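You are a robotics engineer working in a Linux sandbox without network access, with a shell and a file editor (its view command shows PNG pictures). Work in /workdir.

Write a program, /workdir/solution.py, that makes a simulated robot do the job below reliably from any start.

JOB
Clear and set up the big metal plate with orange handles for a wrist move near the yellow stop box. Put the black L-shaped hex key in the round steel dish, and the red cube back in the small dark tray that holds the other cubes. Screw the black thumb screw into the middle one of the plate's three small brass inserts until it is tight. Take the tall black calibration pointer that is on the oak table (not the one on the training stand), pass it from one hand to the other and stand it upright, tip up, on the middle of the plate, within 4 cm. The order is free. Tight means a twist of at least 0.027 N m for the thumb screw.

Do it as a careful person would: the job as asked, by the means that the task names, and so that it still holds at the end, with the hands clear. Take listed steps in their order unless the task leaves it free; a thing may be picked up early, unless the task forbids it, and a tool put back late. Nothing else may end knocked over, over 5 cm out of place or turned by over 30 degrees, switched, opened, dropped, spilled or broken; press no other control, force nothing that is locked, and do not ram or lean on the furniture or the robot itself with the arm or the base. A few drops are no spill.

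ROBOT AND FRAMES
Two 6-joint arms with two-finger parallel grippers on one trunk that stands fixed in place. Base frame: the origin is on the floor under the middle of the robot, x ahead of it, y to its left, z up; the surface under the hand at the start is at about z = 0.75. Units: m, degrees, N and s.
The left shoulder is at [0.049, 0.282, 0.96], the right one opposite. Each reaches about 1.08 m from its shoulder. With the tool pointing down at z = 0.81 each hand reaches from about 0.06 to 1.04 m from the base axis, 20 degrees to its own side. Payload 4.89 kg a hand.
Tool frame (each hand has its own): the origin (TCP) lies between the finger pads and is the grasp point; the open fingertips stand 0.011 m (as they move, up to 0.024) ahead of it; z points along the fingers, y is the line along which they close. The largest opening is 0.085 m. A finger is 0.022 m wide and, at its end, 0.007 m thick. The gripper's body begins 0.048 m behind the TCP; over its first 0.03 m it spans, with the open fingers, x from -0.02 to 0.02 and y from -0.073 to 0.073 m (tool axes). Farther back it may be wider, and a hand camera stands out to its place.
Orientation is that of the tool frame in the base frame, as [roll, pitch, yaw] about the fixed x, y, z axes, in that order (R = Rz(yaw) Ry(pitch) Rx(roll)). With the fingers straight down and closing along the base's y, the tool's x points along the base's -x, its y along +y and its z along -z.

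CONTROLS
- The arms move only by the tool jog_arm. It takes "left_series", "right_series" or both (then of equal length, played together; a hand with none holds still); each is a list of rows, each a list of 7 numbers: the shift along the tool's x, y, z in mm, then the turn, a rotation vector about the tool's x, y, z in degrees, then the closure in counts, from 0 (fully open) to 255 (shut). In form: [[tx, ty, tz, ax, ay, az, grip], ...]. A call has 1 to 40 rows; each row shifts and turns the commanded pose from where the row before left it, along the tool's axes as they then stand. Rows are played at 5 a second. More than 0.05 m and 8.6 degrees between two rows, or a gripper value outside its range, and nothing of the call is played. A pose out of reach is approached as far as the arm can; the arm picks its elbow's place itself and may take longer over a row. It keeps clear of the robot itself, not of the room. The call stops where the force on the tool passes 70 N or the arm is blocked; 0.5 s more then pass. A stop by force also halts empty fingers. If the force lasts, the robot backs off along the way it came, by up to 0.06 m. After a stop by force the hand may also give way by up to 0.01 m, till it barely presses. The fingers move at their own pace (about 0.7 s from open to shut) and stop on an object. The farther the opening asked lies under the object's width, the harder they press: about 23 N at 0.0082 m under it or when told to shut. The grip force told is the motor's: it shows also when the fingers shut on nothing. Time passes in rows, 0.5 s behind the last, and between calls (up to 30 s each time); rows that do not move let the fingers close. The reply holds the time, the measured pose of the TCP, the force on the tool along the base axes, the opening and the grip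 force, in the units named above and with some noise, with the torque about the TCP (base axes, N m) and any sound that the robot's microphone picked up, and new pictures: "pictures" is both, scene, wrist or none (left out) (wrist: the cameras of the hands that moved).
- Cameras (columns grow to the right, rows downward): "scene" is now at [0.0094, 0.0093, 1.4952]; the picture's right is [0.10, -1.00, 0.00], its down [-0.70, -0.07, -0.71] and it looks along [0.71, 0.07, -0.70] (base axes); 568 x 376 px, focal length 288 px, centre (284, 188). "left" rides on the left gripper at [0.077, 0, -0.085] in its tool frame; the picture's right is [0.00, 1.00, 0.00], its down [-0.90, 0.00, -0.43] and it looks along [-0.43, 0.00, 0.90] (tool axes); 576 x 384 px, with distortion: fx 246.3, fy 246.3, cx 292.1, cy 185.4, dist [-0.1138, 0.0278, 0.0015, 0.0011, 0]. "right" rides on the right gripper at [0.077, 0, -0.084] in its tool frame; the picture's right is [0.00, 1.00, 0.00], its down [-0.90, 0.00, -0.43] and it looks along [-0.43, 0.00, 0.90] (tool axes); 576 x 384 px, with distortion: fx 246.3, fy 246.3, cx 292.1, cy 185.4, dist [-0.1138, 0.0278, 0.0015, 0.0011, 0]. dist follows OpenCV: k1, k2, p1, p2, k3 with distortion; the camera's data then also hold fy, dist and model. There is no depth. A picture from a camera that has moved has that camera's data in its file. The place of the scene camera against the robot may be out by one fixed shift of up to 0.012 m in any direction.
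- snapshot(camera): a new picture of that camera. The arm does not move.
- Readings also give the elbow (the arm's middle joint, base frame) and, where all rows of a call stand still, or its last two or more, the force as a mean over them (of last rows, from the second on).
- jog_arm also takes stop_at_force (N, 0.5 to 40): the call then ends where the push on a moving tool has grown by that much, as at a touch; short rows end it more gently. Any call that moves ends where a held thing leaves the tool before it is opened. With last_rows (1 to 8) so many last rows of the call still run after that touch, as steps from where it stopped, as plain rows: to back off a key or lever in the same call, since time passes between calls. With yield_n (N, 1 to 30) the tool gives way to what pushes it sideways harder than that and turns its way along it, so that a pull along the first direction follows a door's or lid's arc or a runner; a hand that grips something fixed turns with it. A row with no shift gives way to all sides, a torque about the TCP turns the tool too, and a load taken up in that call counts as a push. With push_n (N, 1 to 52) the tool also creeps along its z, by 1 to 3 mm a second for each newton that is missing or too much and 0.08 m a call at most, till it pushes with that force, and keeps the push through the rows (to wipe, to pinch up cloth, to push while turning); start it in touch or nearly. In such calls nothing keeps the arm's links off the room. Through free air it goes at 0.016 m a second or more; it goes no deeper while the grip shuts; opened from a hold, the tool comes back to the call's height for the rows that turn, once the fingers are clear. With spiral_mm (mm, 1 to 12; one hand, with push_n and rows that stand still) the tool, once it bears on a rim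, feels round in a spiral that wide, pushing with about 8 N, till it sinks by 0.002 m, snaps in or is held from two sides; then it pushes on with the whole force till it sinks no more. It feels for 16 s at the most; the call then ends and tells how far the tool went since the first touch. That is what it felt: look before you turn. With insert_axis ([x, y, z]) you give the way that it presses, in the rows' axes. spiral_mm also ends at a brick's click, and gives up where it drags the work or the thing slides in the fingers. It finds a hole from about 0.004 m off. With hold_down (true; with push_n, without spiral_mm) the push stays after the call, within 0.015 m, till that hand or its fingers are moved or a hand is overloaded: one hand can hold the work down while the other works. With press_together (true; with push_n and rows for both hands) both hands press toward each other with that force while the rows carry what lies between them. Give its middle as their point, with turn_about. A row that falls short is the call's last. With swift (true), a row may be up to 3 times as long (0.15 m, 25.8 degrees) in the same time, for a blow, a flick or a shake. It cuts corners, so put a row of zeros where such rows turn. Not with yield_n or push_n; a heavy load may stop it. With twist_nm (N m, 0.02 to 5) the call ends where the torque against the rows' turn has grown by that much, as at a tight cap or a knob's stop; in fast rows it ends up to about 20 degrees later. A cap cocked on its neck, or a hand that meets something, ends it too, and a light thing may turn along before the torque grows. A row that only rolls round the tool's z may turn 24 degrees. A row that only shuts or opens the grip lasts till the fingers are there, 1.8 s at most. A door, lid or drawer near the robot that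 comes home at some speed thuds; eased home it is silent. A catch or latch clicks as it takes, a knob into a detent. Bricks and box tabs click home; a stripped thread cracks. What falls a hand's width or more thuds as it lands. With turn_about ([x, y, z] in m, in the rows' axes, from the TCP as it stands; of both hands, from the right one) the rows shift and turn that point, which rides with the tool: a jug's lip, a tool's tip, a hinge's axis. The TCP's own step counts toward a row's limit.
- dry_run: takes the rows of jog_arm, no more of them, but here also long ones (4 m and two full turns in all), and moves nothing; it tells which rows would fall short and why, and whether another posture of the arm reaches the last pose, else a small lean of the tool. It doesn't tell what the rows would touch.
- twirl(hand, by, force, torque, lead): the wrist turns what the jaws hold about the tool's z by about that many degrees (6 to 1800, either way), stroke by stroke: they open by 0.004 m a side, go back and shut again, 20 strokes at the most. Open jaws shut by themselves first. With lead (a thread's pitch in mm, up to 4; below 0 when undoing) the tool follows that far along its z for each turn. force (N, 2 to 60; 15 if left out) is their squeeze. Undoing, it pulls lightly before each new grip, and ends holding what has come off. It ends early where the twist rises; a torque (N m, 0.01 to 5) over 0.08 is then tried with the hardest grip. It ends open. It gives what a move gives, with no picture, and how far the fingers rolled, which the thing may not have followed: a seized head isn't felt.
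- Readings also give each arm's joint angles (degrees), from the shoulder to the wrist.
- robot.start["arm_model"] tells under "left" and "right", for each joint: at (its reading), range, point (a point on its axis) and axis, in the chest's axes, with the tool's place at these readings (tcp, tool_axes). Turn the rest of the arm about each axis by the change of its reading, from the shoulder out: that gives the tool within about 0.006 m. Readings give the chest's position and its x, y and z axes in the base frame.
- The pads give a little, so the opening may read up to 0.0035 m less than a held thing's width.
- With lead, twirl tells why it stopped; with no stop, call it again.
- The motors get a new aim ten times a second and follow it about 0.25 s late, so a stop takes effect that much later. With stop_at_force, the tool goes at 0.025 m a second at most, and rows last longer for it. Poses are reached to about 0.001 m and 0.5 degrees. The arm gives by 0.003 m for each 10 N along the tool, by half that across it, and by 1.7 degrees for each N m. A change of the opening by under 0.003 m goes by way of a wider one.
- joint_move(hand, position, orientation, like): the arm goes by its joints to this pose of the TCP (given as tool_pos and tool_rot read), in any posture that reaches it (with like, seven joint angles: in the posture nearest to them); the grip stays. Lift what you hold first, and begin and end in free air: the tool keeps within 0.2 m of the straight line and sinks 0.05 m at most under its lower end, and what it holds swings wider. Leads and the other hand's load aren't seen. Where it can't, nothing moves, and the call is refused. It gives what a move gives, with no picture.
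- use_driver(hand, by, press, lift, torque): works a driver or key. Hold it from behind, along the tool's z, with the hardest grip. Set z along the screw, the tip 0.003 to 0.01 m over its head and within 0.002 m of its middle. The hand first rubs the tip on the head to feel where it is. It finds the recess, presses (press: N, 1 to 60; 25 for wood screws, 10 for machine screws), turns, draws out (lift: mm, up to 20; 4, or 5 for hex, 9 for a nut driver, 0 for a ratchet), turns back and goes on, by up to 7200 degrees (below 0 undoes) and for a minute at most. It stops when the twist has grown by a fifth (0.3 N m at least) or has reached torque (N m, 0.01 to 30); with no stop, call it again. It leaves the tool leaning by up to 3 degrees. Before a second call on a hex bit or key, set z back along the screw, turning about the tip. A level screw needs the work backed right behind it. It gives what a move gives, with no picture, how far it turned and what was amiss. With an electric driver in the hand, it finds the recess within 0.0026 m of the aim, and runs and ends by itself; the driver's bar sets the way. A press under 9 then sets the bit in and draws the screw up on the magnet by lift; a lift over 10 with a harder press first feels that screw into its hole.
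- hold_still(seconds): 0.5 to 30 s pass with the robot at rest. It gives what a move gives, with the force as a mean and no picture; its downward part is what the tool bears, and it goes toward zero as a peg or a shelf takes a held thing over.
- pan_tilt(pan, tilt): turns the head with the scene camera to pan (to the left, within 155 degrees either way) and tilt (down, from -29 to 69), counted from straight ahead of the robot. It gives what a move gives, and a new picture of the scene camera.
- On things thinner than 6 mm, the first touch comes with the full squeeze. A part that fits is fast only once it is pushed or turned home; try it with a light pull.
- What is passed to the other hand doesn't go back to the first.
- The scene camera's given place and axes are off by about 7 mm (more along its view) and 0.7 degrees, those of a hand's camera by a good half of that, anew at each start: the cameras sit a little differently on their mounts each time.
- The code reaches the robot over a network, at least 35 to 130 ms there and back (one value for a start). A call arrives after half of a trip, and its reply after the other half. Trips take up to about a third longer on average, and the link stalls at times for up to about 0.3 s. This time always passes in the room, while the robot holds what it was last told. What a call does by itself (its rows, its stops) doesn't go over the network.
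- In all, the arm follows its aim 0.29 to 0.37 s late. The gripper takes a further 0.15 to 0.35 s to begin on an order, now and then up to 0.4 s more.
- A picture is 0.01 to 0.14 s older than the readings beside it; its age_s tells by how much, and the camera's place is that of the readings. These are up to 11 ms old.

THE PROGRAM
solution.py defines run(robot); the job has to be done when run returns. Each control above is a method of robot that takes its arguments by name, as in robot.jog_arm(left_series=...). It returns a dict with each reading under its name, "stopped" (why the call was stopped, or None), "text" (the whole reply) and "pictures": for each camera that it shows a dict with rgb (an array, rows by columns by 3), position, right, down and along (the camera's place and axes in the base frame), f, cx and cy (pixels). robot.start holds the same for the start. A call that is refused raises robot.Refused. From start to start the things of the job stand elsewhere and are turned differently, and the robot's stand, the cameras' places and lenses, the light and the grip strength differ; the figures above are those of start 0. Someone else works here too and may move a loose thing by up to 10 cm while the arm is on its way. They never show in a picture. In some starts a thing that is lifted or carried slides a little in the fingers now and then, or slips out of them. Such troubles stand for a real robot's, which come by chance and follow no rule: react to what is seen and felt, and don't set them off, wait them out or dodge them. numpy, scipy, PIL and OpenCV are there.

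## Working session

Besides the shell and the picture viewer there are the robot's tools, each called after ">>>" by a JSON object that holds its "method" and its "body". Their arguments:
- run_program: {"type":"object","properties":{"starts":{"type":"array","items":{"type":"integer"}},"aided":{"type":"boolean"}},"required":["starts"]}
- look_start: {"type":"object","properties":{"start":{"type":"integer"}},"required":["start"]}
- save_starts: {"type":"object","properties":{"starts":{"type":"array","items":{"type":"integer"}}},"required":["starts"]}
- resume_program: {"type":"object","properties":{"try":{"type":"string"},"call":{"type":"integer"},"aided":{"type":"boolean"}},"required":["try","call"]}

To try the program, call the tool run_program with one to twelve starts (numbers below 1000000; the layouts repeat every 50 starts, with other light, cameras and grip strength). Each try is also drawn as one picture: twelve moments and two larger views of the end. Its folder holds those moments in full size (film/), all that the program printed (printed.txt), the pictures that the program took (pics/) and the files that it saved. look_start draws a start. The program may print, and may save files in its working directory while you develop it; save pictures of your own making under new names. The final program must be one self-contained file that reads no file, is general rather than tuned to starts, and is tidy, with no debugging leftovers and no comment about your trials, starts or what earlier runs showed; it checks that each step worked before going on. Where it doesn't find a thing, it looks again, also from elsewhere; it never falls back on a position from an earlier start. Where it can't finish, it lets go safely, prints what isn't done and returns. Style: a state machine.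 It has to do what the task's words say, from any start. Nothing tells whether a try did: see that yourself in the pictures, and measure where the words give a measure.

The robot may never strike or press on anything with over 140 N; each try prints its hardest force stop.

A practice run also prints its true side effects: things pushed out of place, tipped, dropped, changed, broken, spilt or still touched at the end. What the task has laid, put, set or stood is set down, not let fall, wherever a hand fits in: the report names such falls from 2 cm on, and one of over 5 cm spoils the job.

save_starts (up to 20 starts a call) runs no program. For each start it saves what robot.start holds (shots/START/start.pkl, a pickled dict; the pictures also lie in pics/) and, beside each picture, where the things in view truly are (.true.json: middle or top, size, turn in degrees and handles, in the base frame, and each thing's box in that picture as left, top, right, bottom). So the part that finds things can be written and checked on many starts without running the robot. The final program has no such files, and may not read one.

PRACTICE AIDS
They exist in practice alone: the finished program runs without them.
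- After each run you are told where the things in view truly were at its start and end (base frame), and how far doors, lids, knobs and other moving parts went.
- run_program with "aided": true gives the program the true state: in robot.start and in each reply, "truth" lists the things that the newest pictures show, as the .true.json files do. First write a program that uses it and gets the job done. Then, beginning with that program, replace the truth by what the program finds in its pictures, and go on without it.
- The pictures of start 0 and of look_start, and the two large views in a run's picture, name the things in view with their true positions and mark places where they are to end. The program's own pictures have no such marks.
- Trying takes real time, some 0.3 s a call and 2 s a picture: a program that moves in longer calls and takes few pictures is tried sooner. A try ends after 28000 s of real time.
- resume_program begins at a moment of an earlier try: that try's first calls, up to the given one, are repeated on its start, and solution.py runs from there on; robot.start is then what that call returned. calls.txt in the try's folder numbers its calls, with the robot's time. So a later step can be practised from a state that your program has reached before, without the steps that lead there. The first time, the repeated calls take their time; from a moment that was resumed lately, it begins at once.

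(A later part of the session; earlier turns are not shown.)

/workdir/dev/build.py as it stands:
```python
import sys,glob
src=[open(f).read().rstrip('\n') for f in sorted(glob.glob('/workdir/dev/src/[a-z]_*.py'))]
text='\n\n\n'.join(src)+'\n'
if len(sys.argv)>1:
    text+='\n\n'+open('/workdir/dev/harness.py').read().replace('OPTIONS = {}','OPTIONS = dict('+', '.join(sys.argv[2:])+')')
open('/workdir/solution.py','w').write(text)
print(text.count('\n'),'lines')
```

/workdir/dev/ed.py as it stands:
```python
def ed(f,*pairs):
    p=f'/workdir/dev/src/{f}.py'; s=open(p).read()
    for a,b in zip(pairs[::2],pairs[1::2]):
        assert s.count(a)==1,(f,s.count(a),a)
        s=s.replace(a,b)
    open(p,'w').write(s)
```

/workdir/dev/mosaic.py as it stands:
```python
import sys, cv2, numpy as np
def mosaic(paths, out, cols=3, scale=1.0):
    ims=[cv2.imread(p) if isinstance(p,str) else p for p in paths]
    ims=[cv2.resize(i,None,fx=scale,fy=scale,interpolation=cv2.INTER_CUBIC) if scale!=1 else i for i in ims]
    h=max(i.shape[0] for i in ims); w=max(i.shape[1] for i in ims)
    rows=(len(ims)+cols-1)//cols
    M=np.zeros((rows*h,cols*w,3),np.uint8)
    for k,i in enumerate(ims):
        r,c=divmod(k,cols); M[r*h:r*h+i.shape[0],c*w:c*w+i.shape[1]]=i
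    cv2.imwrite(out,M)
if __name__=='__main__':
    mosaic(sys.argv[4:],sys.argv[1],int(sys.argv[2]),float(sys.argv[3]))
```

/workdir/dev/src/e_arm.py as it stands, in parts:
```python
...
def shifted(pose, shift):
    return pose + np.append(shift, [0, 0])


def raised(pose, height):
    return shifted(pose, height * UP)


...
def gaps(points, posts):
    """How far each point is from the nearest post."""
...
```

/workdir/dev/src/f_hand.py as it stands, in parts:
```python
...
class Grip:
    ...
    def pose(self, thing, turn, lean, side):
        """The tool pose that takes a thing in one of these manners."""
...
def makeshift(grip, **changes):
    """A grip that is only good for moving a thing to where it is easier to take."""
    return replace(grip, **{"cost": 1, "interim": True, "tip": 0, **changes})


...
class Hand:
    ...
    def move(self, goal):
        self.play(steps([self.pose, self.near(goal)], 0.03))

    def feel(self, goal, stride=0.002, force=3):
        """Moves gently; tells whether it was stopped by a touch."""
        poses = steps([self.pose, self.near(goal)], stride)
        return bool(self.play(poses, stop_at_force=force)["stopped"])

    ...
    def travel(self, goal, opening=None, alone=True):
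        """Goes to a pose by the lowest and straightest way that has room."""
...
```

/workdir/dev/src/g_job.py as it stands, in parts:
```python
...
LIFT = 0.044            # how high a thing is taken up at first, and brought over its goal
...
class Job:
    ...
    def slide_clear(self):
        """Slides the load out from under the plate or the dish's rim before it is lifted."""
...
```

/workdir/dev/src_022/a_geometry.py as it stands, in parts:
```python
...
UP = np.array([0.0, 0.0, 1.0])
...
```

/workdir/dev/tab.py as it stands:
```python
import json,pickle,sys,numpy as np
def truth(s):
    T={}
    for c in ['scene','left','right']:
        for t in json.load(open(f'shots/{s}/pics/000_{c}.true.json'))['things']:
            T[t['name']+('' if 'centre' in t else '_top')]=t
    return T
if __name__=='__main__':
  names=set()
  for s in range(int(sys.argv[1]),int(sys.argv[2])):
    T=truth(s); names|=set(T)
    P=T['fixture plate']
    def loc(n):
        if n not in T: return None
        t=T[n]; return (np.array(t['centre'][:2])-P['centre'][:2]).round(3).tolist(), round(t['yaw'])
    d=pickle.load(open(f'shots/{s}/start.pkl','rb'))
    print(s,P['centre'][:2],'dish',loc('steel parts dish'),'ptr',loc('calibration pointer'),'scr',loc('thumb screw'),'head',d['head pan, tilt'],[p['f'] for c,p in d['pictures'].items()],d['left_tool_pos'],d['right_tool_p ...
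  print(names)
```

```bash
cd /workdir && cat dev/src/a_geometry.py dev/src/b_shapes.py dev/src/d_scene.py
```

```text
"""Clears the fixture plate and sets it up for a wrist move.

The hex key goes into the dish, the red cube into the tray, the pointer from hand to hand onto
the middle of the plate and the thumb screw into the middle insert. Things are found by fitting
their known shapes to the pictures, and moves are checked against a model of arms and table.
Lengths are in metres and angles in degrees, except that shapes are drawn up in millimetres.
"""
import copy
import enum
import itertools
from dataclasses import dataclass, replace

import cv2
import numpy as np
from scipy import ndimage
from scipy.optimize import least_squares
from scipy.spatial.distance import cdist
from scipy.spatial.transform import Rotation


class Setback(Exception):
    """A step did not work out; the state machine recovers and tries again."""


FAILURES = (Setback, ValueError, IndexError)   # the last two: a picture that cannot be evaluated


# ------------------------------------------------------------------------------------ geometry

UP = np.array([0.0, 0.0, 1.0])
norm, inverse = np.linalg.norm, np.linalg.inv


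def frame(position=(0, 0, 0), yaw=0.0, pitch=0.0, roll=0.0):
    """Rigid transform as a 4 x 4 matrix; arrays of arguments give a stack of them."""
    angles = np.stack(np.broadcast_arrays(roll, pitch, yaw), axis=-1)
    result = np.tile(np.eye(4), angles.shape[:-1] + (1, 1))
    result[..., :3, :3] = Rotation.from_euler("xyz", angles, degrees=True).as_matrix()
    result[..., :3, 3] = position
    return result


def carry(transform, points):
    """Points of a frame, expressed in that frame's parent."""
    points = np.asarray(points, float)
    if transform.ndim == 2:
        return points @ transform[:3, :3].T + transform[:3, 3]
    return points @ transform[:, :3, :3].transpose(0, 2, 1) + transform[:, None, :3, 3]


FREE = np.eye(6)   # twists: shifts of a millimetre along x, y, z and turns of a degree about them
ON_GROUND = FREE[[0, 1, 5]]


def twisted(pose, twist):
    result = frame(pose[:3, 3] + twist[:3] / 1000)
    result[:3, :3] = Rotation.from_rotvec(twist[3:], degrees=True).as_matrix() @ pose[:3, :3]
    return result


def wrap(angle):
    return (angle + 180) % 360 - 180


def heading(vector):
    return np.degrees(np.arctan2(vector[1], vector[0]))


def compass(yaw):
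    """Level unit vector with this heading."""
    return np.array([np.cos(np.radians(yaw)), np.sin(np.radians(yaw)), 0.0])


def grid(xs, ys):
    return np.stack(np.meshgrid(xs, ys, indexing="ij"), axis=-1).reshape(-1, 2)


def level(flat, height=0.0):
    """Points in space from points in the plane."""
    return np.column_stack([flat, np.full(len(flat), height)])


def box(xs, ys, zs):
    return np.array(list(itertools.product(xs, ys, zs))) / 1000


def rod(start, end, radius, end_radius=None, sides=20):
    """Corners of a prism or cone between two points."""
    start, end = np.array(start, float), np.array(end, float)
    axis = (end - start) / norm(end - start)
    first = np.cross(axis, UP) if abs(axis[2]) < 0.9 else np.array([1.0, 0.0, 0.0])
    angles = np.arange(sides) * 2 * np.pi / sides
    ring = np.outer(np.cos(angles), first) + np.outer(np.sin(angles), np.cross(axis, first))
    return np.vstack([start + radius * ring, end + (end_radius or radius) * ring]) / 1000


def border(flat_parts, parts, spacing, gap):
    """Samples the outline that convex parts have together in a flat picture of them.

    Gives the points on the parts, their outward normals in the picture and their parts' numbers.
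    """
    flat_parts = [flat.astype(np.float32) for flat in flat_parts]
    hulls = [cv2.convexHull(flat, returnPoints=False)[:, 0] for flat in flat_parts]
    points, normals, owners = [], [], []
    for number, (part, flat, hull) in enumerate(zip(parts, flat_parts, hulls)):
        ring = np.append(hull, hull[0])
        sides = np.diff(flat[ring], axis=0)
        way = np.append(0, np.cumsum(norm(sides, axis=1)))
        count = int(np.clip(way[-1] / spacing, 12, 90))
        at = (np.arange(count) + 0.5) * way[-1] / count
        side = sides[np.searchsorted(way, at) - 1]
        normal = side[:, ::-1] * [1, -1] / norm(side, axis=1, keepdims=True)
        both = np.hstack([part, flat])[ring]
        samples = np.column_stack([np.interp(at, way, column) for column in both.T])
        others = [flat_parts[i][hulls[i]] for i in range(len(parts)) if i != number]
        free = [all(cv2.pointPolygonTest(other, tuple(spot), False) < 0 for other in others)
                for spot in samples[:, 3:] + gap * normal]
        points.append(samples[free, :3])
        normals.append(normal[free])
        owners.append(np.full(sum(free), number))
    return np.vstack(points), np.vstack(normals), np.concatenate(owners)


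# -------------------------------------------------------------------------------------- things

TABLE_TOP = 0.75
PLATE_HEIGHT = 0.032
PLATE_HALF = np.array([0.249, 0.398])
INSERT_ROW = np.array([-0.178, -0.063, PLATE_HEIGHT])   # the middle insert, in the plate's frame
INSERT_SPACING = 0.08
DISH_FLOOR, DISH_RADIUS = 0.014, 0.074
TRAY_FLOOR, TRAY_INNER_HALF = 0.003, np.array([0.039, 0.058])
CUBE_SIDE = 0.03
SCREWED_IN_HEIGHT = 0.022


class Thing:
    """A rigid thing made of convex parts, and where it was last seen.

    `seen` are the parts that stand out in `tint`, `solid` those that a hand can run into.
    `stances` names the ways it can rest, each as (pitch, roll, yaws that look different).
    `sure` is the least score of a fit that counts as a sighting. A `loose` thing may have fallen
    onto something and lie propped up.
    """

    def __init__(self, name, tint, seen, solid=None, stances=None, sure=0.62, loose=False):
        self.name, self.tint, self.seen, self.sure, self.loose = name, tint, seen, sure, loose
        self.solid = solid or seen
        self.stances = stances or {"upright": (0, 0, [0])}
        self.pose, self.stance, self.propped = None, "upright", False
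        self.middle = np.zeros(3)   # the point of it that is put on a goal
        self.ambiguous = False      # it looks much the same in all its stances

    @property
    def position(self):
        return self.pose[:3, 3]

    @property
    def yaw(self):
        ahead, left = self.pose[:3, :2].T
        return heading(ahead) if abs(ahead[2]) < 0.7 else heading(left) - 90

    @property
    def top(self):
        """The direction, in its own frame, that points up when it rests in its stance."""
        return self.resting(self.stance)[2, :3]

    def resting(self, stance):
        """Its pose when it rests in this stance at the origin."""
        pitch, roll, _ = self.stances[stance]
        tipped = frame(pitch=pitch, roll=roll)
        return frame(-carry(tipped, np.vstack(self.solid))[:, 2].min() * UP) @ tipped

    def parts(self):
        return [] if self.pose is None else [carry(self.pose, part) for part in self.solid]

    def bonus(self, view, pose):
        """Evidence for a pose that the outline does not give."""
        return 0.0


class Screw(Thing):
    """Only the knob is dark; the steel shank shows as a streak that is unlike both its sides."""

    def bonus(self, view, pose):
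        heights, radii = np.array([[-10, -13, -17, -19, -21], [6, 6, 2, 2, 2]])[..., None] / 1000
        sight = (view.pose - pose)[:3, 3]
        across = np.cross(pose[:3, 2], sight)
        offsets = radii * [-1, 1, -0.6, 0, 0.6] + [-0.003, 0.003, 0, 0, 0]
        shank = carry(pose, heights * UP)[:, None]
        pixels = view.project(shank + offsets[..., None] * across / norm(across))
        knob = [carry(pose, self.seen[0])] if sight @ pose[:3, 2] > 0 else []
        shown = np.isfinite(view.sample(view.masked(view.tints["dark"], knob), pixels[:, 2:]))
        colours = np.stack([view.sample(view.rgb[..., i], pixels) for i in range(3)], axis=-1) + 20
        unlike = np.abs(np.log(colours[:, 2:, None] / colours[:, None, :2])).max(axis=3).min(axis=2)
        streak = np.nan_to_num(unlike * shown).max(axis=1)[shown.any(axis=1)]
        return 0.06 * ((streak / 0.3).clip(0, 1) - 0.6).sum()


def make_things():
    def turns(span, step):
        return np.arange(0, span, step)

    corners = list(itertools.product((-237, 237), (-229, 229)))
    handles = [box((x - 11, x + 11), np.add(y, ys), zs) for x, y in corners
               for ys, zs in [((-58, 58), (57, 71)), ((-67, -48), (32, 62)), ((48, 67), (32, 62))]]
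    posts = [box((x - 11, x + 11), (y - 68, y + 68), (32, 71)) for x, y in corners]
    stop_box = box((-208, -136), (171, 243), (62, 96))
    cord = box((-205, -140), (259, 440), (32, 42))
    plate = Thing("plate", "vivid", [stop_box] + handles,
                  [box((-249, 249), (-398, 398), (0, 32)), box((-208, -136), (171, 259), (32, 100)),
                   rod((-172, 207, 96), (-172, 207, 132), 22), cord] + posts,
                  {"upright": (0, 0, turns(360, 2))})
    wall = [carry(frame(yaw=yaw), box((62, 75), (-19, 19), (0, 42))) for yaw in turns(360, 30)]
    dish = Thing("dish", "steel", [rod((0, 0, 41), (0, 0, 42), 75.3, sides=48)], wall)
    tray = Thing("tray", "dark", [box((-42, 42), (-61, 61), (0, 16))],
                 [box((-42, 42), (-61, 61), (0, 16)), box((-35, 35), (-54, 54), (3, 33))],
                 {"upright": (0, 0, turns(180, 6))})
    arms = [rod((-56, 0, 0), (28, 0, 0), 2.9, sides=6), rod((36, 8, 0), (36, 33, 0), 2.9, sides=6)]
    bend = np.vstack([arms[0][6:], arms[1][:6], rod((33, 2, 0), (34, 3, 0), 2.9, sides=6)])
    key = Thing("hex key", "dark", arms + [bend], None,
                {"upright": (0, 0, turns(360, 5)), "flipped": (0, 180, turns(360, 5)),
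                 "hooked": (-10, -90, turns(360, 5))}, loose=True)
    key.middle = np.array([-0.01, 0.0165, 0])
    cube = Thing("red cube", "red", [box(*[(-15, 15)] * 3)], None,
                 {"upright": (0, 0, turns(90, 15))}, sure=0.45, loose=True)
    knob = rod((0, 0, -6.5), (0, 0, 6.5), 11.7)
    screw = Screw("thumb screw", "dark", [knob],
                  [knob, rod((0, 0, -15), (0, 0, -6.5), 6), rod((0, 0, -22.5), (0, 0, -15), 2)],
                  {"upright": (0, 0, [0]), "head down": (180, 0, [0]),
                   "lying": (90, 0, turns(360, 20)), "leaning": (58.8, 0, turns(360, 30))})
    screw.ambiguous = True
    stem = np.vstack([rod((0, 0, 6), (0, 0, 122), 7.2), rod((0, 0, 122), (0, 0, 137), 7.2, 1)])
    pointer = Thing("pointer", "dark", [box((-28, 28), (-28, 28), (0, 6)), stem], None,
                    {"upright": (0, 0, turns(90, 10)), "lying": (100.5, 0, turns(360, 5))},
                    loose=True)
    return plate, dish, tray, key, cube, screw, pointer


def finger_reach(opening):
    """How far the fingertips stand ahead of the TCP."""
    return np.interp(opening, [0.02, 0.031, 0.052, 0.07, 0.085], [24, 23.3, 20.5, 16, 11]) / 1000


def finger_parts(opening):
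    """Pads, fingers and links of a gripper as six-sided solids in the tool frame."""
    inner, tip = 500 * opening, 1000 * finger_reach(opening)
    sections = [[(11, inner, inner + 6.5, tip), (11, inner, inner + 6.5, tip - 6)],
                [(11, inner, inner + 12.5, tip - 6), (12, inner, inner + 18, tip - 38)],
                [(16, inner, inner + 22, tip - 42), (20, 6 + inner / 5, 58 + inner / 3, -66)]]
    return [np.vstack([box((-x, x), (side * near, side * far), [z]) for x, near, far, z in pair])
            for side in (1, -1) for pair in sections]


PALM = box((-22, 22), (-36, 36), (-80, -58))


# --------------------------------------------------------------------------------------- scene

WORK_AREA = np.array([[-0.72, -0.66], [0.249, 0.398]])   # the plate and the table before it
BESIDE_WORK_AREA = [box((-50, 500), (-1400, -450), (0, 80)),      # mouse and phone
                    box((-170, 500), (-1400, -610), (0, 240)),    # laptop
                    box((-800, -170), (-1400, -690), (0, 200))]   # turntable
FAINT, CLEAR = 0.42, 0.88   # scores of a fit that is just worth following, and of a doubtless one
TRUNK = [box((-400, 165), (-600, 600), (0, 815)), box((-400, 70), (-80, 80), (0, 1700))]


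class Scene:
    """What is known of the table and the things on it."""

    def __init__(self):
        self.things = make_things()
        self.plate, self.dish, self.tray = self.things[:3]
        self.key, self.cube, self.screw, self.pointer = self.things[3:]

    @property
    def table(self):
        return TABLE_TOP if self.plate.pose is None else self.plate.position[2]

    @property
    def insert(self):
        return carry(self.plate.pose, INSERT_ROW)

    @staticmethod
    def within(thing, spots, half):
        """Which spots lie in a rectangle, or a circle, about a thing's middle."""
        spots = np.atleast_2d(spots)[:, :2]
        if thing.pose is None:
            return np.zeros(len(spots), bool)
        local = (spots - thing.position[:2]) @ thing.pose[:2, :2]
        return (np.abs(local) < half).all(axis=1) if np.ndim(half) else norm(local, axis=1) < half

    def ground(self, spots):
        """The points of table, plate, dish or tray that lie under these spots."""
        heights = np.select([self.within(self.plate, spots, PLATE_HALF),
                             self.within(self.dish, spots, DISH_RADIUS),
                             self.within(self.tray, spots, TRAY_INNER_HALF)],
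                            [PLATE_HEIGHT, DISH_FLOOR, TRAY_FLOOR], 0.0)
        return np.column_stack([np.atleast_2d(spots)[:, :2], self.table + heights])

    def in_work_area(self, spots):
        local = (spots[:, :2] - self.plate.position[:2]) @ self.plate.pose[:2, :2]
        beside = (local[:, 0] > -0.1) & (local[:, 1] < -PLATE_HALF[1])
        return ((local > WORK_AREA[0]) & (local < WORK_AREA[1])).all(axis=1) & ~beside

    def places(self, thing, near, radius):
        """Ground spots on which to look for a thing."""
        step = 0.006 if thing in (self.plate, self.dish, self.tray) else 0.003
        offsets = np.arange(-radius, radius, step)
        spots = near[:2] + grid(offsets, offsets)
        if thing is not self.plate:
            spots = spots[self.in_work_area(spots)]
        if thing in (self.dish, self.tray):
            spots = spots[~self.within(self.plate, spots, PLATE_HALF + 0.03)]
        if thing in (self.plate, self.dish, self.tray):
            return level(spots, self.table)
        return self.ground(spots)

    def sights(self, views, thing, pose=None):
        """The views, each with its image in the thing's tint.

        Left out is what could be taken for the thing, and the dish if it may overhang this pose.
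        """
        others = {self.plate: [], self.cube: [],
                  self.dish: [self.tray, self.pointer, self.screw, self.cube]}.get(
            thing, [self.tray, self.pointer, self.screw, self.key, self.cube])
        covers = [part for other in others if other is not thing for part in other.parts()]
        if thing is not self.plate:
            covers += self.plate.parts()[0 if thing is self.dish else 1:]
        if pose is not None and self.dish.pose is not None:
            if carry(pose, np.vstack(thing.solid))[:, 2].max() < self.table + DISH_FLOOR:
                covers.append(carry(self.dish.pose, self.dish.seen[0]))
        return [(view, view.masked(view.tints[thing.tint], covers)) for view in views]

    def spot(self, views, thing, near, radius):
        """Looks for a thing around a point, and notes its likeliest pose; gives the score of that.

        A single view tells little about height, so a thing that seems propped up needs more views.
        """
        if not views:
            return 0.0
        sights, spots, fits = self.sights(views, thing), self.places(thing, near, radius), []
        stances = [stance for stance in thing.stances if stance != "hooked" or len(views) > 1]
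        for stance, guess in search(*sights[0], thing, stances, spots, 3 * len(views)):
            pose, score = fit(self.sights(views, thing, guess), thing, guess, ON_GROUND)
            score += np.mean([thing.bonus(view, pose) for view in views])
            fits.append((score, pose, stance, False))
        fits.sort(key=lambda found: -found[0])
        if fits and fits[0][0] < CLEAR and thing.loose and views[0].scale(near) > 700:
            nearer = [frame(share * (views[0].pose - guess)[:3, 3]) @ guess
                      for _, guess, _, _ in fits[:4 * len(views)] for share in (0, 0.07, 0.14)]
            fits += self.propped_fits(sights, thing, nearer)
        score, *best = max(fits, key=lambda found: found[0], default=[0])
        if score > FAINT:
            thing.pose, thing.stance, thing.propped = best
        return score

    def propped_fits(self, sights, thing, guesses):
        """Fits in which a thing is clearly off the ground, by as much as things near it allow."""
        own = np.vstack(thing.solid)
        for guess in guesses:
            pose, score = fit(sights, thing, guess, FREE, 0.012)
            stance = max(thing.stances, key=lambda name: thing.resting(name)[2, :3] @ pose[2, :3])
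            points = carry(pose, own)
            heights = points[:, 2] - self.ground(points)[:, 2].min()
            rise = np.abs(heights - carry(thing.resting(stance), own)[:, 2]).max()
            if 0.008 < rise < 0.09 and heights.min() > -0.008:
                yield score - 0.08, pose, stance, True

    def track(self, view, thing):
        """Whether a thing is still about where it was; sharpens its pose if so."""
        sights = self.sights([view], thing, thing.pose)
        unmoved = match(*sights[0], thing, thing.pose, in_sight=0.4)
        pose, score = fit(sights, thing, thing.pose, ON_GROUND, slack=0.004, in_sight=0.4)
        if score > max(FAINT, unmoved - 0.05):
            thing.pose = pose
        return max(score, unmoved) > FAINT

    def is_free(self, spot, thing):
        """Whether there is level ground all round a spot, with nothing but this thing near."""
        ring = self.ground([spot + 0.06 * compass(yaw) for yaw in range(0, 360, 45)])
        posts = self.posts([thing])
        return np.ptp(ring[:, 2]) == 0 and gaps(spot, posts[posts[:, -1] > spot[2] + 0.002]) > 0.065

    def posts(self, without=()):
        """Everything in the way as upright boxes: middle, cosine, sine, half sizes and top."""
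        parts = TRUNK + [box((0, 2000), (-2000, 2000), [1000 * self.table])]
        if self.plate.pose is not None:
            parts += [carry(self.plate.pose, part) for part in BESIDE_WORK_AREA]
        parts += [part for thing in self.things if thing not in without for part in thing.parts()]
        posts = []
        for part in parts:
            middle, size, angle = cv2.minAreaRect(1000 * part[:, :2].astype(np.float32))
            posts.append([*np.divide(middle, 1000), *compass(angle)[:2], *np.divide(size, 2000),
                          part[:, 2].max()])
        return np.array(posts)
```

```bash
cd /workdir && python3 dev/lv.py 026_start154 2 1 43 46 47 48 raw; cat dev/harness.py
```

```text
# ---- development harness
import pickle, time, traceback
OPTIONS = {}
NAMES={'plate':'fixture plate','dish':'steel parts dish','tray':'cube tray','hex key':'hex key','red cube':'red practice cube','thumb screw':'thumb screw','pointer':'calibration pointer'}
np.set_printoptions(precision=4,suppress=True,linewidth=200)
def run(robot):
    out=open('log.txt','w'); PICS=[]; G={'truth':[], 'state':'', 'job':None, 'dropped':{}}
    def log(*a):
        J=G['job']; t=J.link.readings.get('t',0) if J else 0
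        print(f'{t:7.1f}',*a,file=out,flush=True)
    def true(thing):
        for t in G['truth']:
            if t['name']==NAMES[thing.name] and 'centre' in t: return np.array(t['centre'])
    def err(thing):
        c=true(thing)
        if c is None or thing.pose is None: return f'true {c}'
        pts=np.vstack(thing.solid) if thing.name not in('plate','dish') else np.zeros((1,3))
        if thing.name=='tray': pts=thing.solid[0]
        e=carry(thing.pose,(pts.min(0)+pts.max(0))/2)
        return f'at {e} yaw {thing.yaw:.0f} {thing.stance}{" PROPPED"*thing.propped} err {((e-c)*1000).round(1)}'
    call=Link.call
    def logged_call(self,control,**a):
        r=call(self,control,**a)
        if r.get('pictures'):
            G['truth']=r.get('truth') or []
            for cam,c in r['pictures'].items():
                PICS.append((G['state'],cam,c,{k:v for k,v in r.items() if k!='pictures'}))
        side=a.get('hand') or ('left' if 'left_series' in a else 'right')
        rows=len(a.get(side+'_series',[])); opts={k:v for k,v in a.items() if 'series' not in k and k not in('pictures','insert_axis')}
        T=frame(r[side+'_tool_pos'],*r[side+'_tool_rot'][::-1])
        log('   ',control,side[0],rows,opts or '',tool_pose(T),'w',r[side+'_gripper_width'],'F',r[side+'_force'],('STOP '+str(r['stopped'])) if r.get('stopped') else '',f'pic#{len(PICS)-1}' if r.get('pictures') else '', ('SOUND '+str(r['sound'])) if r.get('sound') else '')
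        if control=='twirl' or 'push_n' in a or 'twist_nm' in a: log('      TEXT',[l for l in r['text'].split('\n') if not l.startswith(('left_','right_','chest','head','truth'))])
        return r
    Link.call=logged_call
    def watch(name):
        f=getattr(Scene,name)
        def g(self,view,thing,*a,**k):
            t0=time.process_time(); r=f(self,view,thing,*a,**k); ok=r>FAINT; views=view if name=='spot' else [view]
            log(' ',name+(str(len(views)) if len(views)>1 else ''),thing.name,'OK' if ok else 'NO',f'{r if name=="spot" else SCORE[0]:.2f}',err(thing),f'pic#{len(PICS)-len(views)} cpu {time.process_time()-t0:.1f}')
            for e,view in zip(PICS[-len(views):],views): e[3].setdefault('fits',[]).append((thing.name,ok,None if thing.pose is None else thing.pose.copy(),thing.stance,view.pose.copy(),[np.array(c) for c in view.covers]))
            SCORE[0]=0
            return r
        setattr(Scene,name,g)
    SCORE=[0]; f0=fit
    def fit2(*a,**k):
        r=f0(*a,**k); SCORE[0]=max(SCORE[0],r[1]); return r
    globals()['fit']=fit2
    watch('spot'); watch('track')
    for st in State:
        n=st.name.lower()
        if hasattr(Job,n):
            def wrapstate(f,n=n):
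                def g(self):
                    G['state']=n+' '+self.thing.name; log('STATE',n.upper(),self.thing.name)
                    try: return f(self)
                    except Setback as s: log('SETBACK',n,s); raise
                    except Exception: log('ERROR',traceback.format_exc()); raise
                return g
            setattr(Job,n,wrapstate(getattr(Job,n)))
    def trace(cls,n):
        f=getattr(cls,n)
        def g(self,*a,**k):
            r=f(self,*a,**k); log(' ',n,'->',r); return r
        setattr(cls,n,g)
    for n in ('slide_clear','run_in','lower','comes_loose','tip_is_caught','resists_turning','knob_height'):
        if hasattr(Job,n): trace(Job,n)
    insp=Hand.inspect
    def insp2(self):
        SCORE[0]=0; r=insp(self); t=self.held; log('  inspect',t.name,f'{SCORE[0]:.2f}','held_at',self.held_at,'axis',t.pose[:3,2],err(t))
        PICS[-1][3].setdefault('fits',[]).append((t.name,True,t.pose.copy(),t.stance,self.tool@self.mount,[carry(self.tool,p) for p in finger_parts(self.reading('gripper_width'))+[PALM]])); SCORE[0]=0; return r
    Hand.inspect=insp2
    cal=Lookout.calibrate
    def cal2(self):
        cal(self); log('  calibrated: plate',self.scene.plate.position,heading(self.scene.plate.pose[:,0]),'insert',self.scene.insert,[t.get('top',t.get('centre')) for t in G['truth'] if 'middle threaded' in t['name']])
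    Lookout.calibrate=cal2
    lh=Job.locate_home
    def lh2(self):
        lh(self)
        if self.thing is self.scene.cube: log('  slots',[(round(float(c),2),s.tolist()) for c,s in self.slots])
    Job.locate_home=lh2
    travel=Hand.travel; RNG=np.random.default_rng(int(robot.start['pictures']['scene']['rgb'].sum())+OPTIONS.get('seed',0))
    def travel2(self,goal,*a,**k):
        t=self.held
        st=G['state'].split(' ')[0]
        if t and t.name in OPTIONS.get('drop',()) and st in ('place','seat','hand_over') and G['dropped'].get(t.name,0)<OPTIONS.get('times',2) and (st!='hand_over' or RNG.random()<.3):
            G['dropped'][t.name]=G['dropped'].get(t.name,0)+1; S=self.scene; goal=self.near(goal); mid=goal.copy()
            if t is S.key and OPTIONS.get('edge') and RNG.random()<OPTIONS['edge']:
                mid=goal.copy(); mid[:2]=S.plate.position[:2]+[-.249+RNG.uniform(-.05,-.015),RNG.uniform(-.42,-.08)]; mid[2]=S.table+.108; mid[3]=self.pose[3]+RNG.uniform(-30,30); G['force']=OPTIONS.get('forcedrag')
            elif t is S.key and OPTIONS.get('edge'):
                mid=goal.copy(); mid[:2]=S.dish.position[:2]+RNG.uniform(.085,.125)*compass(heading(goal[:3]-S.dish.position)+RNG.uniform(-60,60))[:2]; mid[3]=self.pose[3]+RNG.uniform(-60,60)
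            elif t is S.key: mid=shifted(goal,RNG.uniform(0,.06)*compass(RNG.uniform(0,360)))
            elif t is S.cube: mid[:2]=S.tray.position[:2]+RNG.uniform(-1,1,2)*[.045,.06]; mid[2]+=.01
            elif st=='hand_over': mid=self.pose+RNG.uniform(.3,1)*(goal-self.pose); mid[2]=max(self.pose[2],goal[2])
            else:
                edge=S.plate.position[0]-.249+RNG.uniform(-.04,.03 if t is S.pointer else .02); share=np.clip((edge-self.pose[0])/(goal[0]-self.pose[0]),.1,1)
                mid=self.pose+share*(goal-self.pose); mid[2]=max(self.pose[2],goal[2])
            log('INDUCED DROP',t.name,mid); travel(self,mid,*a,**k)
            self.link.call('jog_arm',pictures='none',**{self.side+'_series':[[0]*6+[90]]*3}); self.link.call('jog_arm',pictures='none',**{self.side+'_series':[[0]*6+[255]]*5}); self.check_hold()
        return travel(self,goal,*a,**k)
    Hand.travel=travel2
    pg=Job.plan_grip
    def pg2(self,hands,grips,thing):
        if G.get('force') and G['state'].startswith('pick') and thing.stance!='hooked': G['force']=False; grips=KEY_DRAGS[::3]
        r=pg(self,hands,grips,thing)
        if G['state'].startswith('pick'): log('  plan',r and (r[0].side,r[1].point,r[2],'DRAG'*r[1].drags))
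        return r
    Job.plan_grip=pg2
    J=G['job']=Job(robot)
    if 'only' in OPTIONS:
        J.todo=[t for t in J.todo if t.name in OPTIONS['only']]; J.to_check=[t for t in J.to_check if t in J.todo]
    if OPTIONS.get('notwirl'):
        def tighten(self): self.todo.remove(self.thing); return State.CHOOSE
        Job.tighten=tighten
    try: J.run()
    except Exception:
        log(traceback.format_exc()); print(traceback.format_exc()[-600:])
    finally:
        log('END cpu',time.process_time())
        for e in PICS: e[2]['rgb']=cv2.imencode('.png',e[2]['rgb'])[1]
        pickle.dump(PICS,open('log.pkl','wb'))
```

View /workdir/dev/m.png

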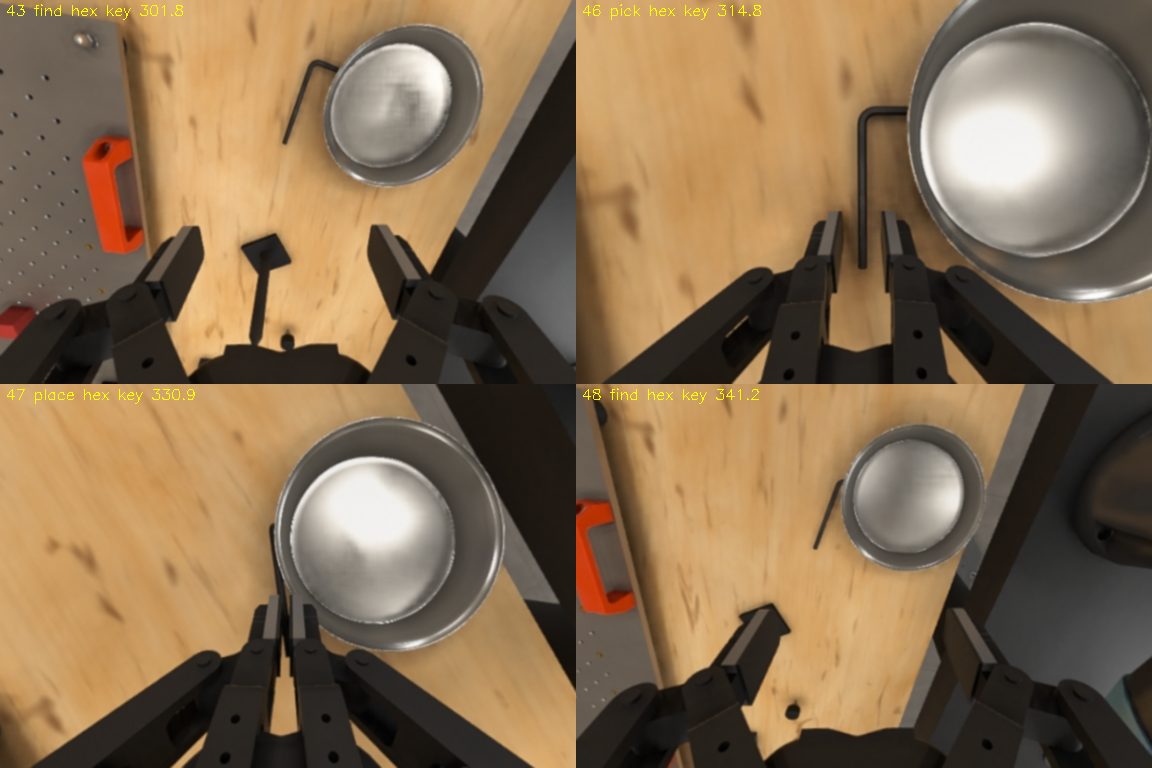

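```bash
cd /workdir && cat dev/src/e_arm.py
```

```text
# ---------------------------------------------------------------------------------------- arms
# A tool pose is (x, y, z, yaw, lean): the fingers close along a level line, and lean from straight
# down towards the heading `yaw`. At a positive lean the camera is under the hand.

MARGIN = 0.025   # the room that a move keeps wherever it can
HAND_BALLS = np.array([[0, 0, -90, 42], [0, 0, -140, 46], [82, 0, -98, 23], [50, 0, -112, 22],
                       [-40, 0, -92, 24], [-40, 0, -122, 24]]) / 1000   # middle and radius


def tool_frame(pose):
    pose = np.asarray(pose, float)
    return frame(pose[..., :3], pose[..., 3], 180 - pose[..., 4])


def tool_pose(tool):
    lean = np.degrees(np.arctan2(-tool[2, 0], -tool[2, 2]))
    return np.array([*tool[:3, 3], heading(tool[:, 1]) - 90, lean])


def shifted(pose, shift):
    return pose + np.append(shift, [0, 0])


def raised(pose, height):
    return shifted(pose, height * UP)


def backed(pose, distance):
    return shifted(pose, -distance * tool_frame(pose)[:3, 2])


def drawn_back(pose, distance):
    """Shifted on the level, away from where the fingers lean."""
    return shifted(pose, -distance * np.sign(pose[4]) * compass(pose[3]))


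def aimed(point, yaw, lean, offset):
    """The tool pose that has a point at this offset in its own frame."""
    pose = np.array([*point, yaw, lean])
    return shifted(pose, -tool_frame(pose)[:3, :3] @ offset)


def steps(corners, stride, turn=7.5):
    """Poses along straight legs between corners, each within one row of the one before."""
    poses = []
    for start, end in zip(corners, corners[1:]):
        change = end - start
        count = int(np.ceil(max(norm(change[:3]) / stride, norm(change[3:]) / turn)))
        poses += list(np.linspace(start, end, count + 1)[1:])
    return poses or [corners[-1]]


def gaps(points, posts):
    """How far each point is from the nearest post."""
    x, y, z = np.moveaxis(points[..., None].astype(np.float32), -2, 0)
    middle_x, middle_y, cosine, sine, half_x, half_y, top = posts.astype(np.float32).T
    along = np.abs((x - middle_x) * cosine + (y - middle_y) * sine) - half_x
    across = np.abs((y - middle_y) * cosine - (x - middle_x) * sine) - half_y
    return np.maximum(np.maximum(along, across), z - top).min(axis=-1)


def squeeze(room, least=0.001):
    """The cost of having only this much room at some poses."""
    if room.min() < least:
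        return np.inf
    return 10 * (MARGIN - room).clip(0).sum() + 200 * (0.003 - room).clip(0).sum()


def cheapest(options, surcharge):
    """The best of some (cost, option) pairs, or None. Surcharges are only worked out as needed."""
    best, lowest = None, np.inf
    for cost, option in sorted(options, key=lambda pair: pair[0]):
        if cost >= lowest:
            break
        cost += surcharge(option)
        if cost < lowest:
            best, lowest = option, cost
    return best


class Arm:
    """Where an arm's links are for given frames of its tool, with the elbow up."""

    def __init__(self, start, side):
        model = start["arm_model"][side]
        points, axes = np.array(model["point"]), np.array(model["axis"])
        self.sign = 1 if side == "left" else -1
        self.base = points[0] @ np.array(start["chest axes"]) + start["chest position"]
        self.upper, self.fore = norm(np.cross(points[[3, 4]] - points[[1, 3]], axes[1]), axis=1)
        self.offset = abs((points[5] - points[0]) @ axes[1])
        self.wrist = abs((points[6] - points[5]) @ axes[5])
        self.flange = abs((model["tcp"] - points[5]) @ axes[6])

    def solve(self, tools):
        """Gives the slack in the joints, the tool's yaw, and middles and radii of the arm's balls.

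        The slack is told as a length. The yaw is counted so that a turn from one to another stays
        in the last joint's range.
        """
        fingers, back = tools[:, :3, 2], -tools[:, :3, 0]
        centre = tools[:, :3, 3] - self.flange * fingers
        radius = norm((centre - self.base)[:, :2], axis=1)
        swing = (heading((centre - self.base).T)
                 + self.sign * np.degrees(np.arcsin((self.offset / radius).clip(max=1))))
        across = frame(yaw=swing)[:, :3, 1]
        link = np.cross(across, fingers)
        spread = norm(link, axis=1)
        link /= -spread[:, None]
        roll = np.degrees(np.arctan2((np.cross(back, link) * fingers).sum(axis=1),
                                     (back * link).sum(axis=1)))
        inward = -self.sign * self.offset * across
        wrist = centre - self.wrist * link - inward
        span = norm(wrist - self.base, axis=1, keepdims=True)
        along = (span ** 2 + self.upper ** 2 - self.fore ** 2) / (2 * span)
        aside = np.sqrt((self.upper ** 2 - along ** 2).clip(0))
        line = (wrist - self.base) / span
        elbow = self.base + along * line + aside * np.cross(line, across)

        forearm = [elbow + share * (wrist - elbow) for share in np.linspace(1, 0, 6)]
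        upper_arm = [self.base + inward + share * (elbow - self.base) for share in (0.4, 0.7, 1)]
        links = np.stack(forearm + upper_arm + [wrist + inward, centre], axis=1)
        hand = carry(tools, HAND_BALLS[:, :3])
        radii = np.append([0.05] * 5 + [0.065] * 4 + [0.055] * 2, HAND_BALLS[:, 3])
        folded = norm(hand[:, :, None] - links[:, None, :5], axis=-1) - HAND_BALLS[:, 3:] - 0.036
        slack = np.min([2.5 * (self.upper + self.fore - 0.01 - span[:, 0]), span[:, 0] - 0.17,
                        radius - 0.23, 0.0025 * (171 - np.abs(roll)), 0.4 * (spread - 0.52),
                        folded.min(axis=(1, 2))], axis=0)
        return slack, swing + roll, np.concatenate([links, hand], axis=1), radii
```

```bash
cd /workdir && for d in runs/02[456]*; do grep -B2 "slide_clear" $d/log.txt | grep -B1 "'stop_at_force': 8" | cut -c1-230 | sed "s|^|$(basename $d) |" ; done | head -80
```

```text
025_start159   312.8     jog_arm r 1  [   0.6116   -0.2906    0.7763 -218.6     -25.1   ] w 0.0059 F [-0.1, -0.3, 2.9]   
025_start159   316.3     jog_arm r 14 {'stop_at_force': 8} [   0.5642   -0.3078    0.7775 -218.6     -25.1   ] w 0.0059 F [-0.3, -0.6, -0.5]   
025_start159 --
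025_start159   368.7     jog_arm r 1  [  0.6019  -0.0746   0.7759 -41.5     12.    ] w 0.0058 F [-0.9, 2.4, 2.3]   
025_start159   371.9     jog_arm r 12 {'stop_at_force': 8} [  0.5625  -0.0756   0.776  -41.7     12.    ] w 0.0057 F [0.5, -0.1, 0.3]   
025_start164   331.8     jog_arm r 1  [  0.479   -0.1836   0.7765 -26.2    -24.8   ] w 0.0061 F [-0.1, -0.7, 2.9]   
025_start164   334.3     jog_arm r 9 {'stop_at_force': 8} [  0.5019  -0.1642   0.7774 -26.2    -24.8   ] w 0.0061 F [0.0, -1.2, -0.6]   
025_start167   365.7     jog_arm r 1  [ 0.3107 -0.1582  0.7743  7.3    -0.    ] w 0.0061 F [-0.4, -0.2, 7.4]   
025_start167   367.8     jog_arm r 7 {'stop_at_force': 8} [ 0.321  -0.1748  0.7745  7.2009 -0.1   ] w 0.0061 F [-0.7, 0.6, -0.6]   
025_start168   575.8     jog_arm r 1  [  0.6759  -0.3856   0.7759 -15.1     11.5   ] w 0.0056 F [-0.1, -0.2, 2.3]   
025_start168   578.4     jog_arm r 9 {'stop_at_force': 8} [  0.6451  -0.3857   0.7775 -15.1     11.6   ] w 0.0056 F [-0.2, -0.1, 0.8]   
025_start168 --
025_start168   681.7     jog_arm r 1  [ 0.6774 -0.2772  0.7759 -7.2    12.    ] w 0.0056 F [0.1, 0.3, 3.0]   
025_start168   683.9     jog_arm r 7 {'stop_at_force': 8} [ 0.6573 -0.2761  0.777  -7.2208 12.    ] w 0.0056 F [-0.5, 0.1, -0.3]   
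025_start169   324.5     jog_arm r 1  [   0.5109   -0.2638    0.776  -208.9584  -12.0001] w 0.0059 F [-0.3, 0.0, 4.3]   
025_start169   327.0     jog_arm r 9 {'stop_at_force': 8} [   0.5393   -0.2534    0.7771 -208.8792  -12.    ] w 0.0056 F [-1.2, -0.6, 3.8]   
026_start154   322.0     jog_arm r 1  [  0.4469  -0.3306   0.7763  79.2    -24.8   ] w 0.006 F [-0.6, -0.7, 2.5]   
026_start154   323.1     jog_arm r 7 {'stop_at_force': 8} [  0.4484  -0.331    0.7765  79.2419 -24.8   ] w 0.006 F [0.7, 0.3, 1.9] STOP stopped in row 3 (right hand): the force on the tool changed by as much as was asked; the commanded pose no
026_start154 --
026_start154   381.6     jog_arm r 1  [  0.3875  -0.2963   0.7764  77.     -25.1   ] w 0.0059 F [-1.2, -0.5, 4.6]   
026_start154   384.7     jog_arm r 12 {'stop_at_force': 8} [  0.4271  -0.2961   0.7775  77.     -25.    ] w 0.0059 F [0.4, 0.1, 0.3]   
```

```bash
cd /workdir && cp -r dev/src dev/src_026 && cd dev && python3 - <<'EOF'
from ed import ed
ed('g_job',
'''        self.slide_clear()
        hand.way_out = raised(hand.pose, LIFT)
''',
'''        if not self.slide_clear():
            hand.grip = makeshift(grip)
        hand.way_out = raised(hand.pose, LIFT)
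''',
'''        """Slides the load out from under the plate or the dish's rim before it is lifted."""
''',
'''        """Slides the load out from under the plate or the dish's rim; tells whether it is clear."""
''',
'''        if thing.propped or gaps(load, eaves).min() > 0.002:
            return
''',
'''        if thing.propped or gaps(load, eaves).min() > 0.002:
            return True
''',
'''        if shift is not None:
            hand.feel(shifted(hand.pose, shift + 0.002 * UP), stride=0.004, force=8)
''',
'''        hand.move(raised(hand.pose, 0.002))
        return shift is not None and not hand.feel(shifted(hand.pose, shift), 0.004, force=8)
''',
'''            starts.append(hand.pose)
''',
'''            starts.append(raised(hand.pose, over[2] - hand.pose[2]))
''',
'''        if start is not hand.pose:
            hand.travel(over if start is None else start)
''',
'''        hand.travel(over if start is None else start)
''')
EOF
cd /workdir && python3 dev/build.py dev "only=['hex key']" "drop=['hex key']" times=4 edge=0.01 && awk 'length>100' dev/src/*.py; cat dev/mock.py | head -60
```

```text
1920 lines
import pickle,json,sys,time,glob,collections
exec('\n'.join(open(f).read() for f in sorted(glob.glob('/workdir/dev/src/[a-z]_*.py'))))
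from tab import truth
import os; os.chdir('/workdir')
np.set_printoptions(precision=3,suppress=True,linewidth=170)
NAMES={'plate':'fixture plate','dish':'steel parts dish','tray':'cube tray','hex key':'hex key','red cube':'red practice cube','thumb screw':'thumb screw','pointer':'calibration pointer'}
class Mock:
    class Refused(Exception): pass
    def __init__(s,n,seed,move,drop):
        s.start=pickle.load(open(f'shots/{n}/start.pkl','rb')); s.W=W=Scene(); T=truth(n); s.rng=np.random.default_rng(seed); s.move,s.drop=move,drop
        P=np.array([*T['fixture plate']['centre'][:2],.75]); W.plate.pose=frame(P)
        def put(t,xy,yaw): t.pose=frame(W.ground(np.array(xy))[0],yaw)@t.resting('upright')
        put(W.key,P[:2]+[-.052,-.16],-90); put(W.cube,P[:2]+[-.057,0],0); put(W.screw,P[:2]+[-.457,.03],0)
        put(W.pointer,T.get('calibration pointer',{'centre':P+[-.53,-.22,0]})['centre'][:2],20); put(W.tray,P[:2]+[-.345,.195],0); put(W.dish,T.get('steel parts dish',{'centre':P+[-.43,-.33,0]})['centre'][:2],0)
        s.T={h:frame(s.start[h+'_tool_pos'],*s.start[h+'_tool_rot'][::-1]) for h in('left','right')}; s.w={h:.085 for h in s.T}; s.held={h:None for h in s.T}; s.t=0; s.calls=s.pics=0; s.turns=0; s.log=[]
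    def reply(s,stopped=None,pics=()):
        r={'stopped':stopped,'pictures':{p:s.start['pictures'][p] for p in pics}}; s.calls+=1; s.pics+=len(pics); s.t+=0.6
        for h,T in s.T.items():
            r[h+'_tool_pos']=T[:3,3].copy(); r[h+'_tool_rot']=Rotation.from_matrix(T[:3,:3]).as_euler('xyz',degrees=True); r[h+'_gripper_width']=s.w[h]
        return r
    def scatter(s,t,radius,stance,turn):
        for _ in range(200):
            p=s.W.ground(t.position+s.rng.uniform(0.3,1)*radius*compass(s.rng.uniform(0,360)))[0]
            pose=frame(p,s.rng.uniform(0,360) if turn else heading(t.pose[:,0]))@t.resting(stance); pts=carry(pose,np.vstack(t.solid)); posts=s.W.posts([t])
            if gaps(pts,posts[posts[:,-1]>p[2]+.002]).min()>0.008 and np.ptp(s.W.ground(pts)[:,2])==0 and s.W.in_work_area(pts).all(): t.pose,t.stance=pose,stance; return
            radius*=1.01
    def rest(s,t):
        up=t.pose[2,:3]; t.stance=max(t.stances,key=lambda k:t.resting(k)[2,:3]@up)
        if t is s.W.screw and abs(up[2])<.8: t.stance='lying' if up[2]<.25 else 'leaning'; t.pose=frame(s.W.ground(t.position)[0],heading(t.pose[:,2]))@t.resting(t.stance)
    def jog_arm(s,pictures=None,stop_at_force=None,twist_nm=None,left_series=None,right_series=None,**kw):
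        h='left' if left_series else 'right'; rows=left_series or right_series; assert 1<=len(rows)<=40
        if stop_at_force==4 and len(rows)>6 and max(norm(r[:3]) for r in rows)>15: s.log.append('TIGHT')
        if twist_nm: return s.reply('twist')
        for r in rows:
            assert norm(r[:3])<=50 and norm(r[3:6])<=8.6,r
            D=np.eye(4); D[:3,3]=np.array(r[:3])/1000; D[:3,:3]=Rotation.from_rotvec(r[3:6],degrees=True).as_matrix(); old=s.T[h]; s.T[h]=T=old@D; s.t+=.2; s.trail.append(T[:3,3].copy())
            w=.085*(1-r[6]/255); H=s.held[h]
            if H and w>H[2]+.002:
                s.held[h]=None; s.rest(H[0]); H=None
            if not H:
                for t,wd in ((s.W.key,.0055),(s.W.cube,.03),(s.W.screw,.0234),(s.W.pointer,.0144),(s.W.pointer,.006)):
                    pts=np.vstack([np.linspace(p[:len(p)//2].mean(0),p[len(p)//2:].mean(0),25) for p in (t.seen if t is not s.W.pointer else [t.seen[1][:40]])]); q=carry(inverse(T)@t.pose,pts if wd!=.006 else np.array([[-.019,0,.003]]))
                    if w<wd<=s.w[h] and ((abs(q[:,0])<.016)&(abs(q[:,1])<.008)&(q[:,2]<.0305)&(q[:,2]>-.02)).any(): H=s.held[h]=(t,inverse(T)@t.pose,wd)
            s.w[h]=max(w,H[2]) if H else w
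            if H and H[0] is s.W.screw and s.turns and stop_at_force and T[2,3]>old[2,3]: s.T[h]=old; return s.reply('force')
            pts=np.vstack(H[0].solid)@H[1][:3,:3].T+H[1][:3,3] if H else np.vstack(finger_parts(s.w[h])); pts=carry(T,pts)
            depth=(s.W.ground(pts)[:,2]-pts[:,2]).max()
            if s.turns and s.w[h]<.01 and norm((T[:3,3]-s.W.insert)[:2])<.01: depth+=.022
            if stop_at_force and depth>0 and T[2,3]<old[2,3]:
                T[2,3]+=depth
                if H: H[0].pose=T@H[1]
                return s.reply('force')
            if depth>.002 and not(H and H[0] is s.W.key and 0): s.log.append(f'GROUND {depth:.3f}')
            if H: H[0].pose=T@H[1]
            if H and not s.held['left' if h=='right' else 'right'] and norm(r[:3])>8 and s.rng.random()<s.drop:
                s.held[h]=None; s.w[h]=0; s.scatter(H[0],.08,s.rng.choice(list(H[0].stances)),True); s.log.append(f'drop {H[0].name} {H[0].stance} {H[0].position}'); return s.reply('left the tool')
        r=s.reply(pics=[h] if pictures=='wrist' else [])
        if len(rows)==4 and s.held[h] and s.held[h][0] is s.W.screw and norm(rows[0][:3])<3.1: r[h+'_tool_pos'][:2]=s.spot
        elif 'push_n' in kw: s.spot=s.T[h][:2,3].copy()
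        return r
```

```bash
cd /workdir && timeout 550 python3 dev/mock.py 0 8 1 0.004 2>&1 | cut -c1-220 | tail -20
```

```text
0 0 t=621 calls=208 pics=46 cpu=15 r:x key 90/0 | [in -0 0/0.14] | >80/0 | l: cube 0/12 | [in 0 -60/0.14] | >0/12 | r:inter 50/-55 | l:inter -90/42 | >-90/-55 | [in 0 -160/0.14] | >-80/42 | l:screw -100/0 | >-100/0 | l:s
1 1 t=618 calls=208 pics=46 cpu=13 r:x key 52/12 | [in 30 0/0.14] | >60/12 | l: cube -28/0 | [in 0 -60/0.14] | >0/0 | l:inter 84/-55 | r:inter 70/42 | >70/-55 | [in -0 180/0.14] | >60/42 | l:screw -42/0 | >-40/-0 | l:scr
2 2 t=636 calls=211 pics=46 cpu=14 r:x key 90/25 | [in 0 40/0.14] | >80/25 | l: cube 0/24 | [in -0 -60/0.14] | >0/24 | r:inter -50/-55 | l:inter -110/42 | >-110/-55 | [in 0 -160/0.14] | >-80/42 | l:screw -40/0 | >-40/0 |
3 3 t=651 calls=230 pics=52 cpu=11 r:x key 108/0 | drop hex key upright [0.606 0.01  0.753] | PLACE: the hex key slipped out of the right hand | r:x key 93/-0 | [in 0 60/0.14] | >120/0 | l: cube -24/12 | [in 0 -60/0.14] 
4 4 t=626 calls=209 pics=46 cpu=10 r:x key 90/0 | [in 0 40/0.14] | >-60/0 | l: cube 0/12 | [in 0 -60/0.14] | >0/12 | r:inter 70/-55 | l:inter -70/42 | >-70/-55 | [in -0 -160/0.14] | >-60/42 | l:screw -60/0 | >-60/-0 | r:
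5 5 t=653 calls=231 pics=52 cpu=11 r:x key 6/12 | drop hex key upright [ 0.545 -0.053  0.753] | PLACE: the hex key slipped out of the right hand | r:x key 117/0 | [in 0 20/0.14] | >120/0 | l: cube -42/12 | [in 0 -60/0.14
6 6 t=618 calls=207 pics=46 cpu=7 r:x key 90/0 | [in 0 20/0.14] | >80/0 | l: cube 0/12 | [in -0 -60/0.14] | >0/12 | l:inter -30/-55 | r:inter 70/42 | >70/-55 | [in -0 180/0.14] | >60/42 | r:screw 40/0 | >40/0 | r:screw 4
7 7 t=652 calls=228 pics=52 cpu=9 r:x key 99/-0 | [in -0 20/0.14] | >120/0 | l: cube -46/0 | drop red cube upright [0.857 0.099 0.797] | PLACE: the red cube slipped out of the left hand | l: cube 6/0 | [in 0 -60/0.14] | 
```

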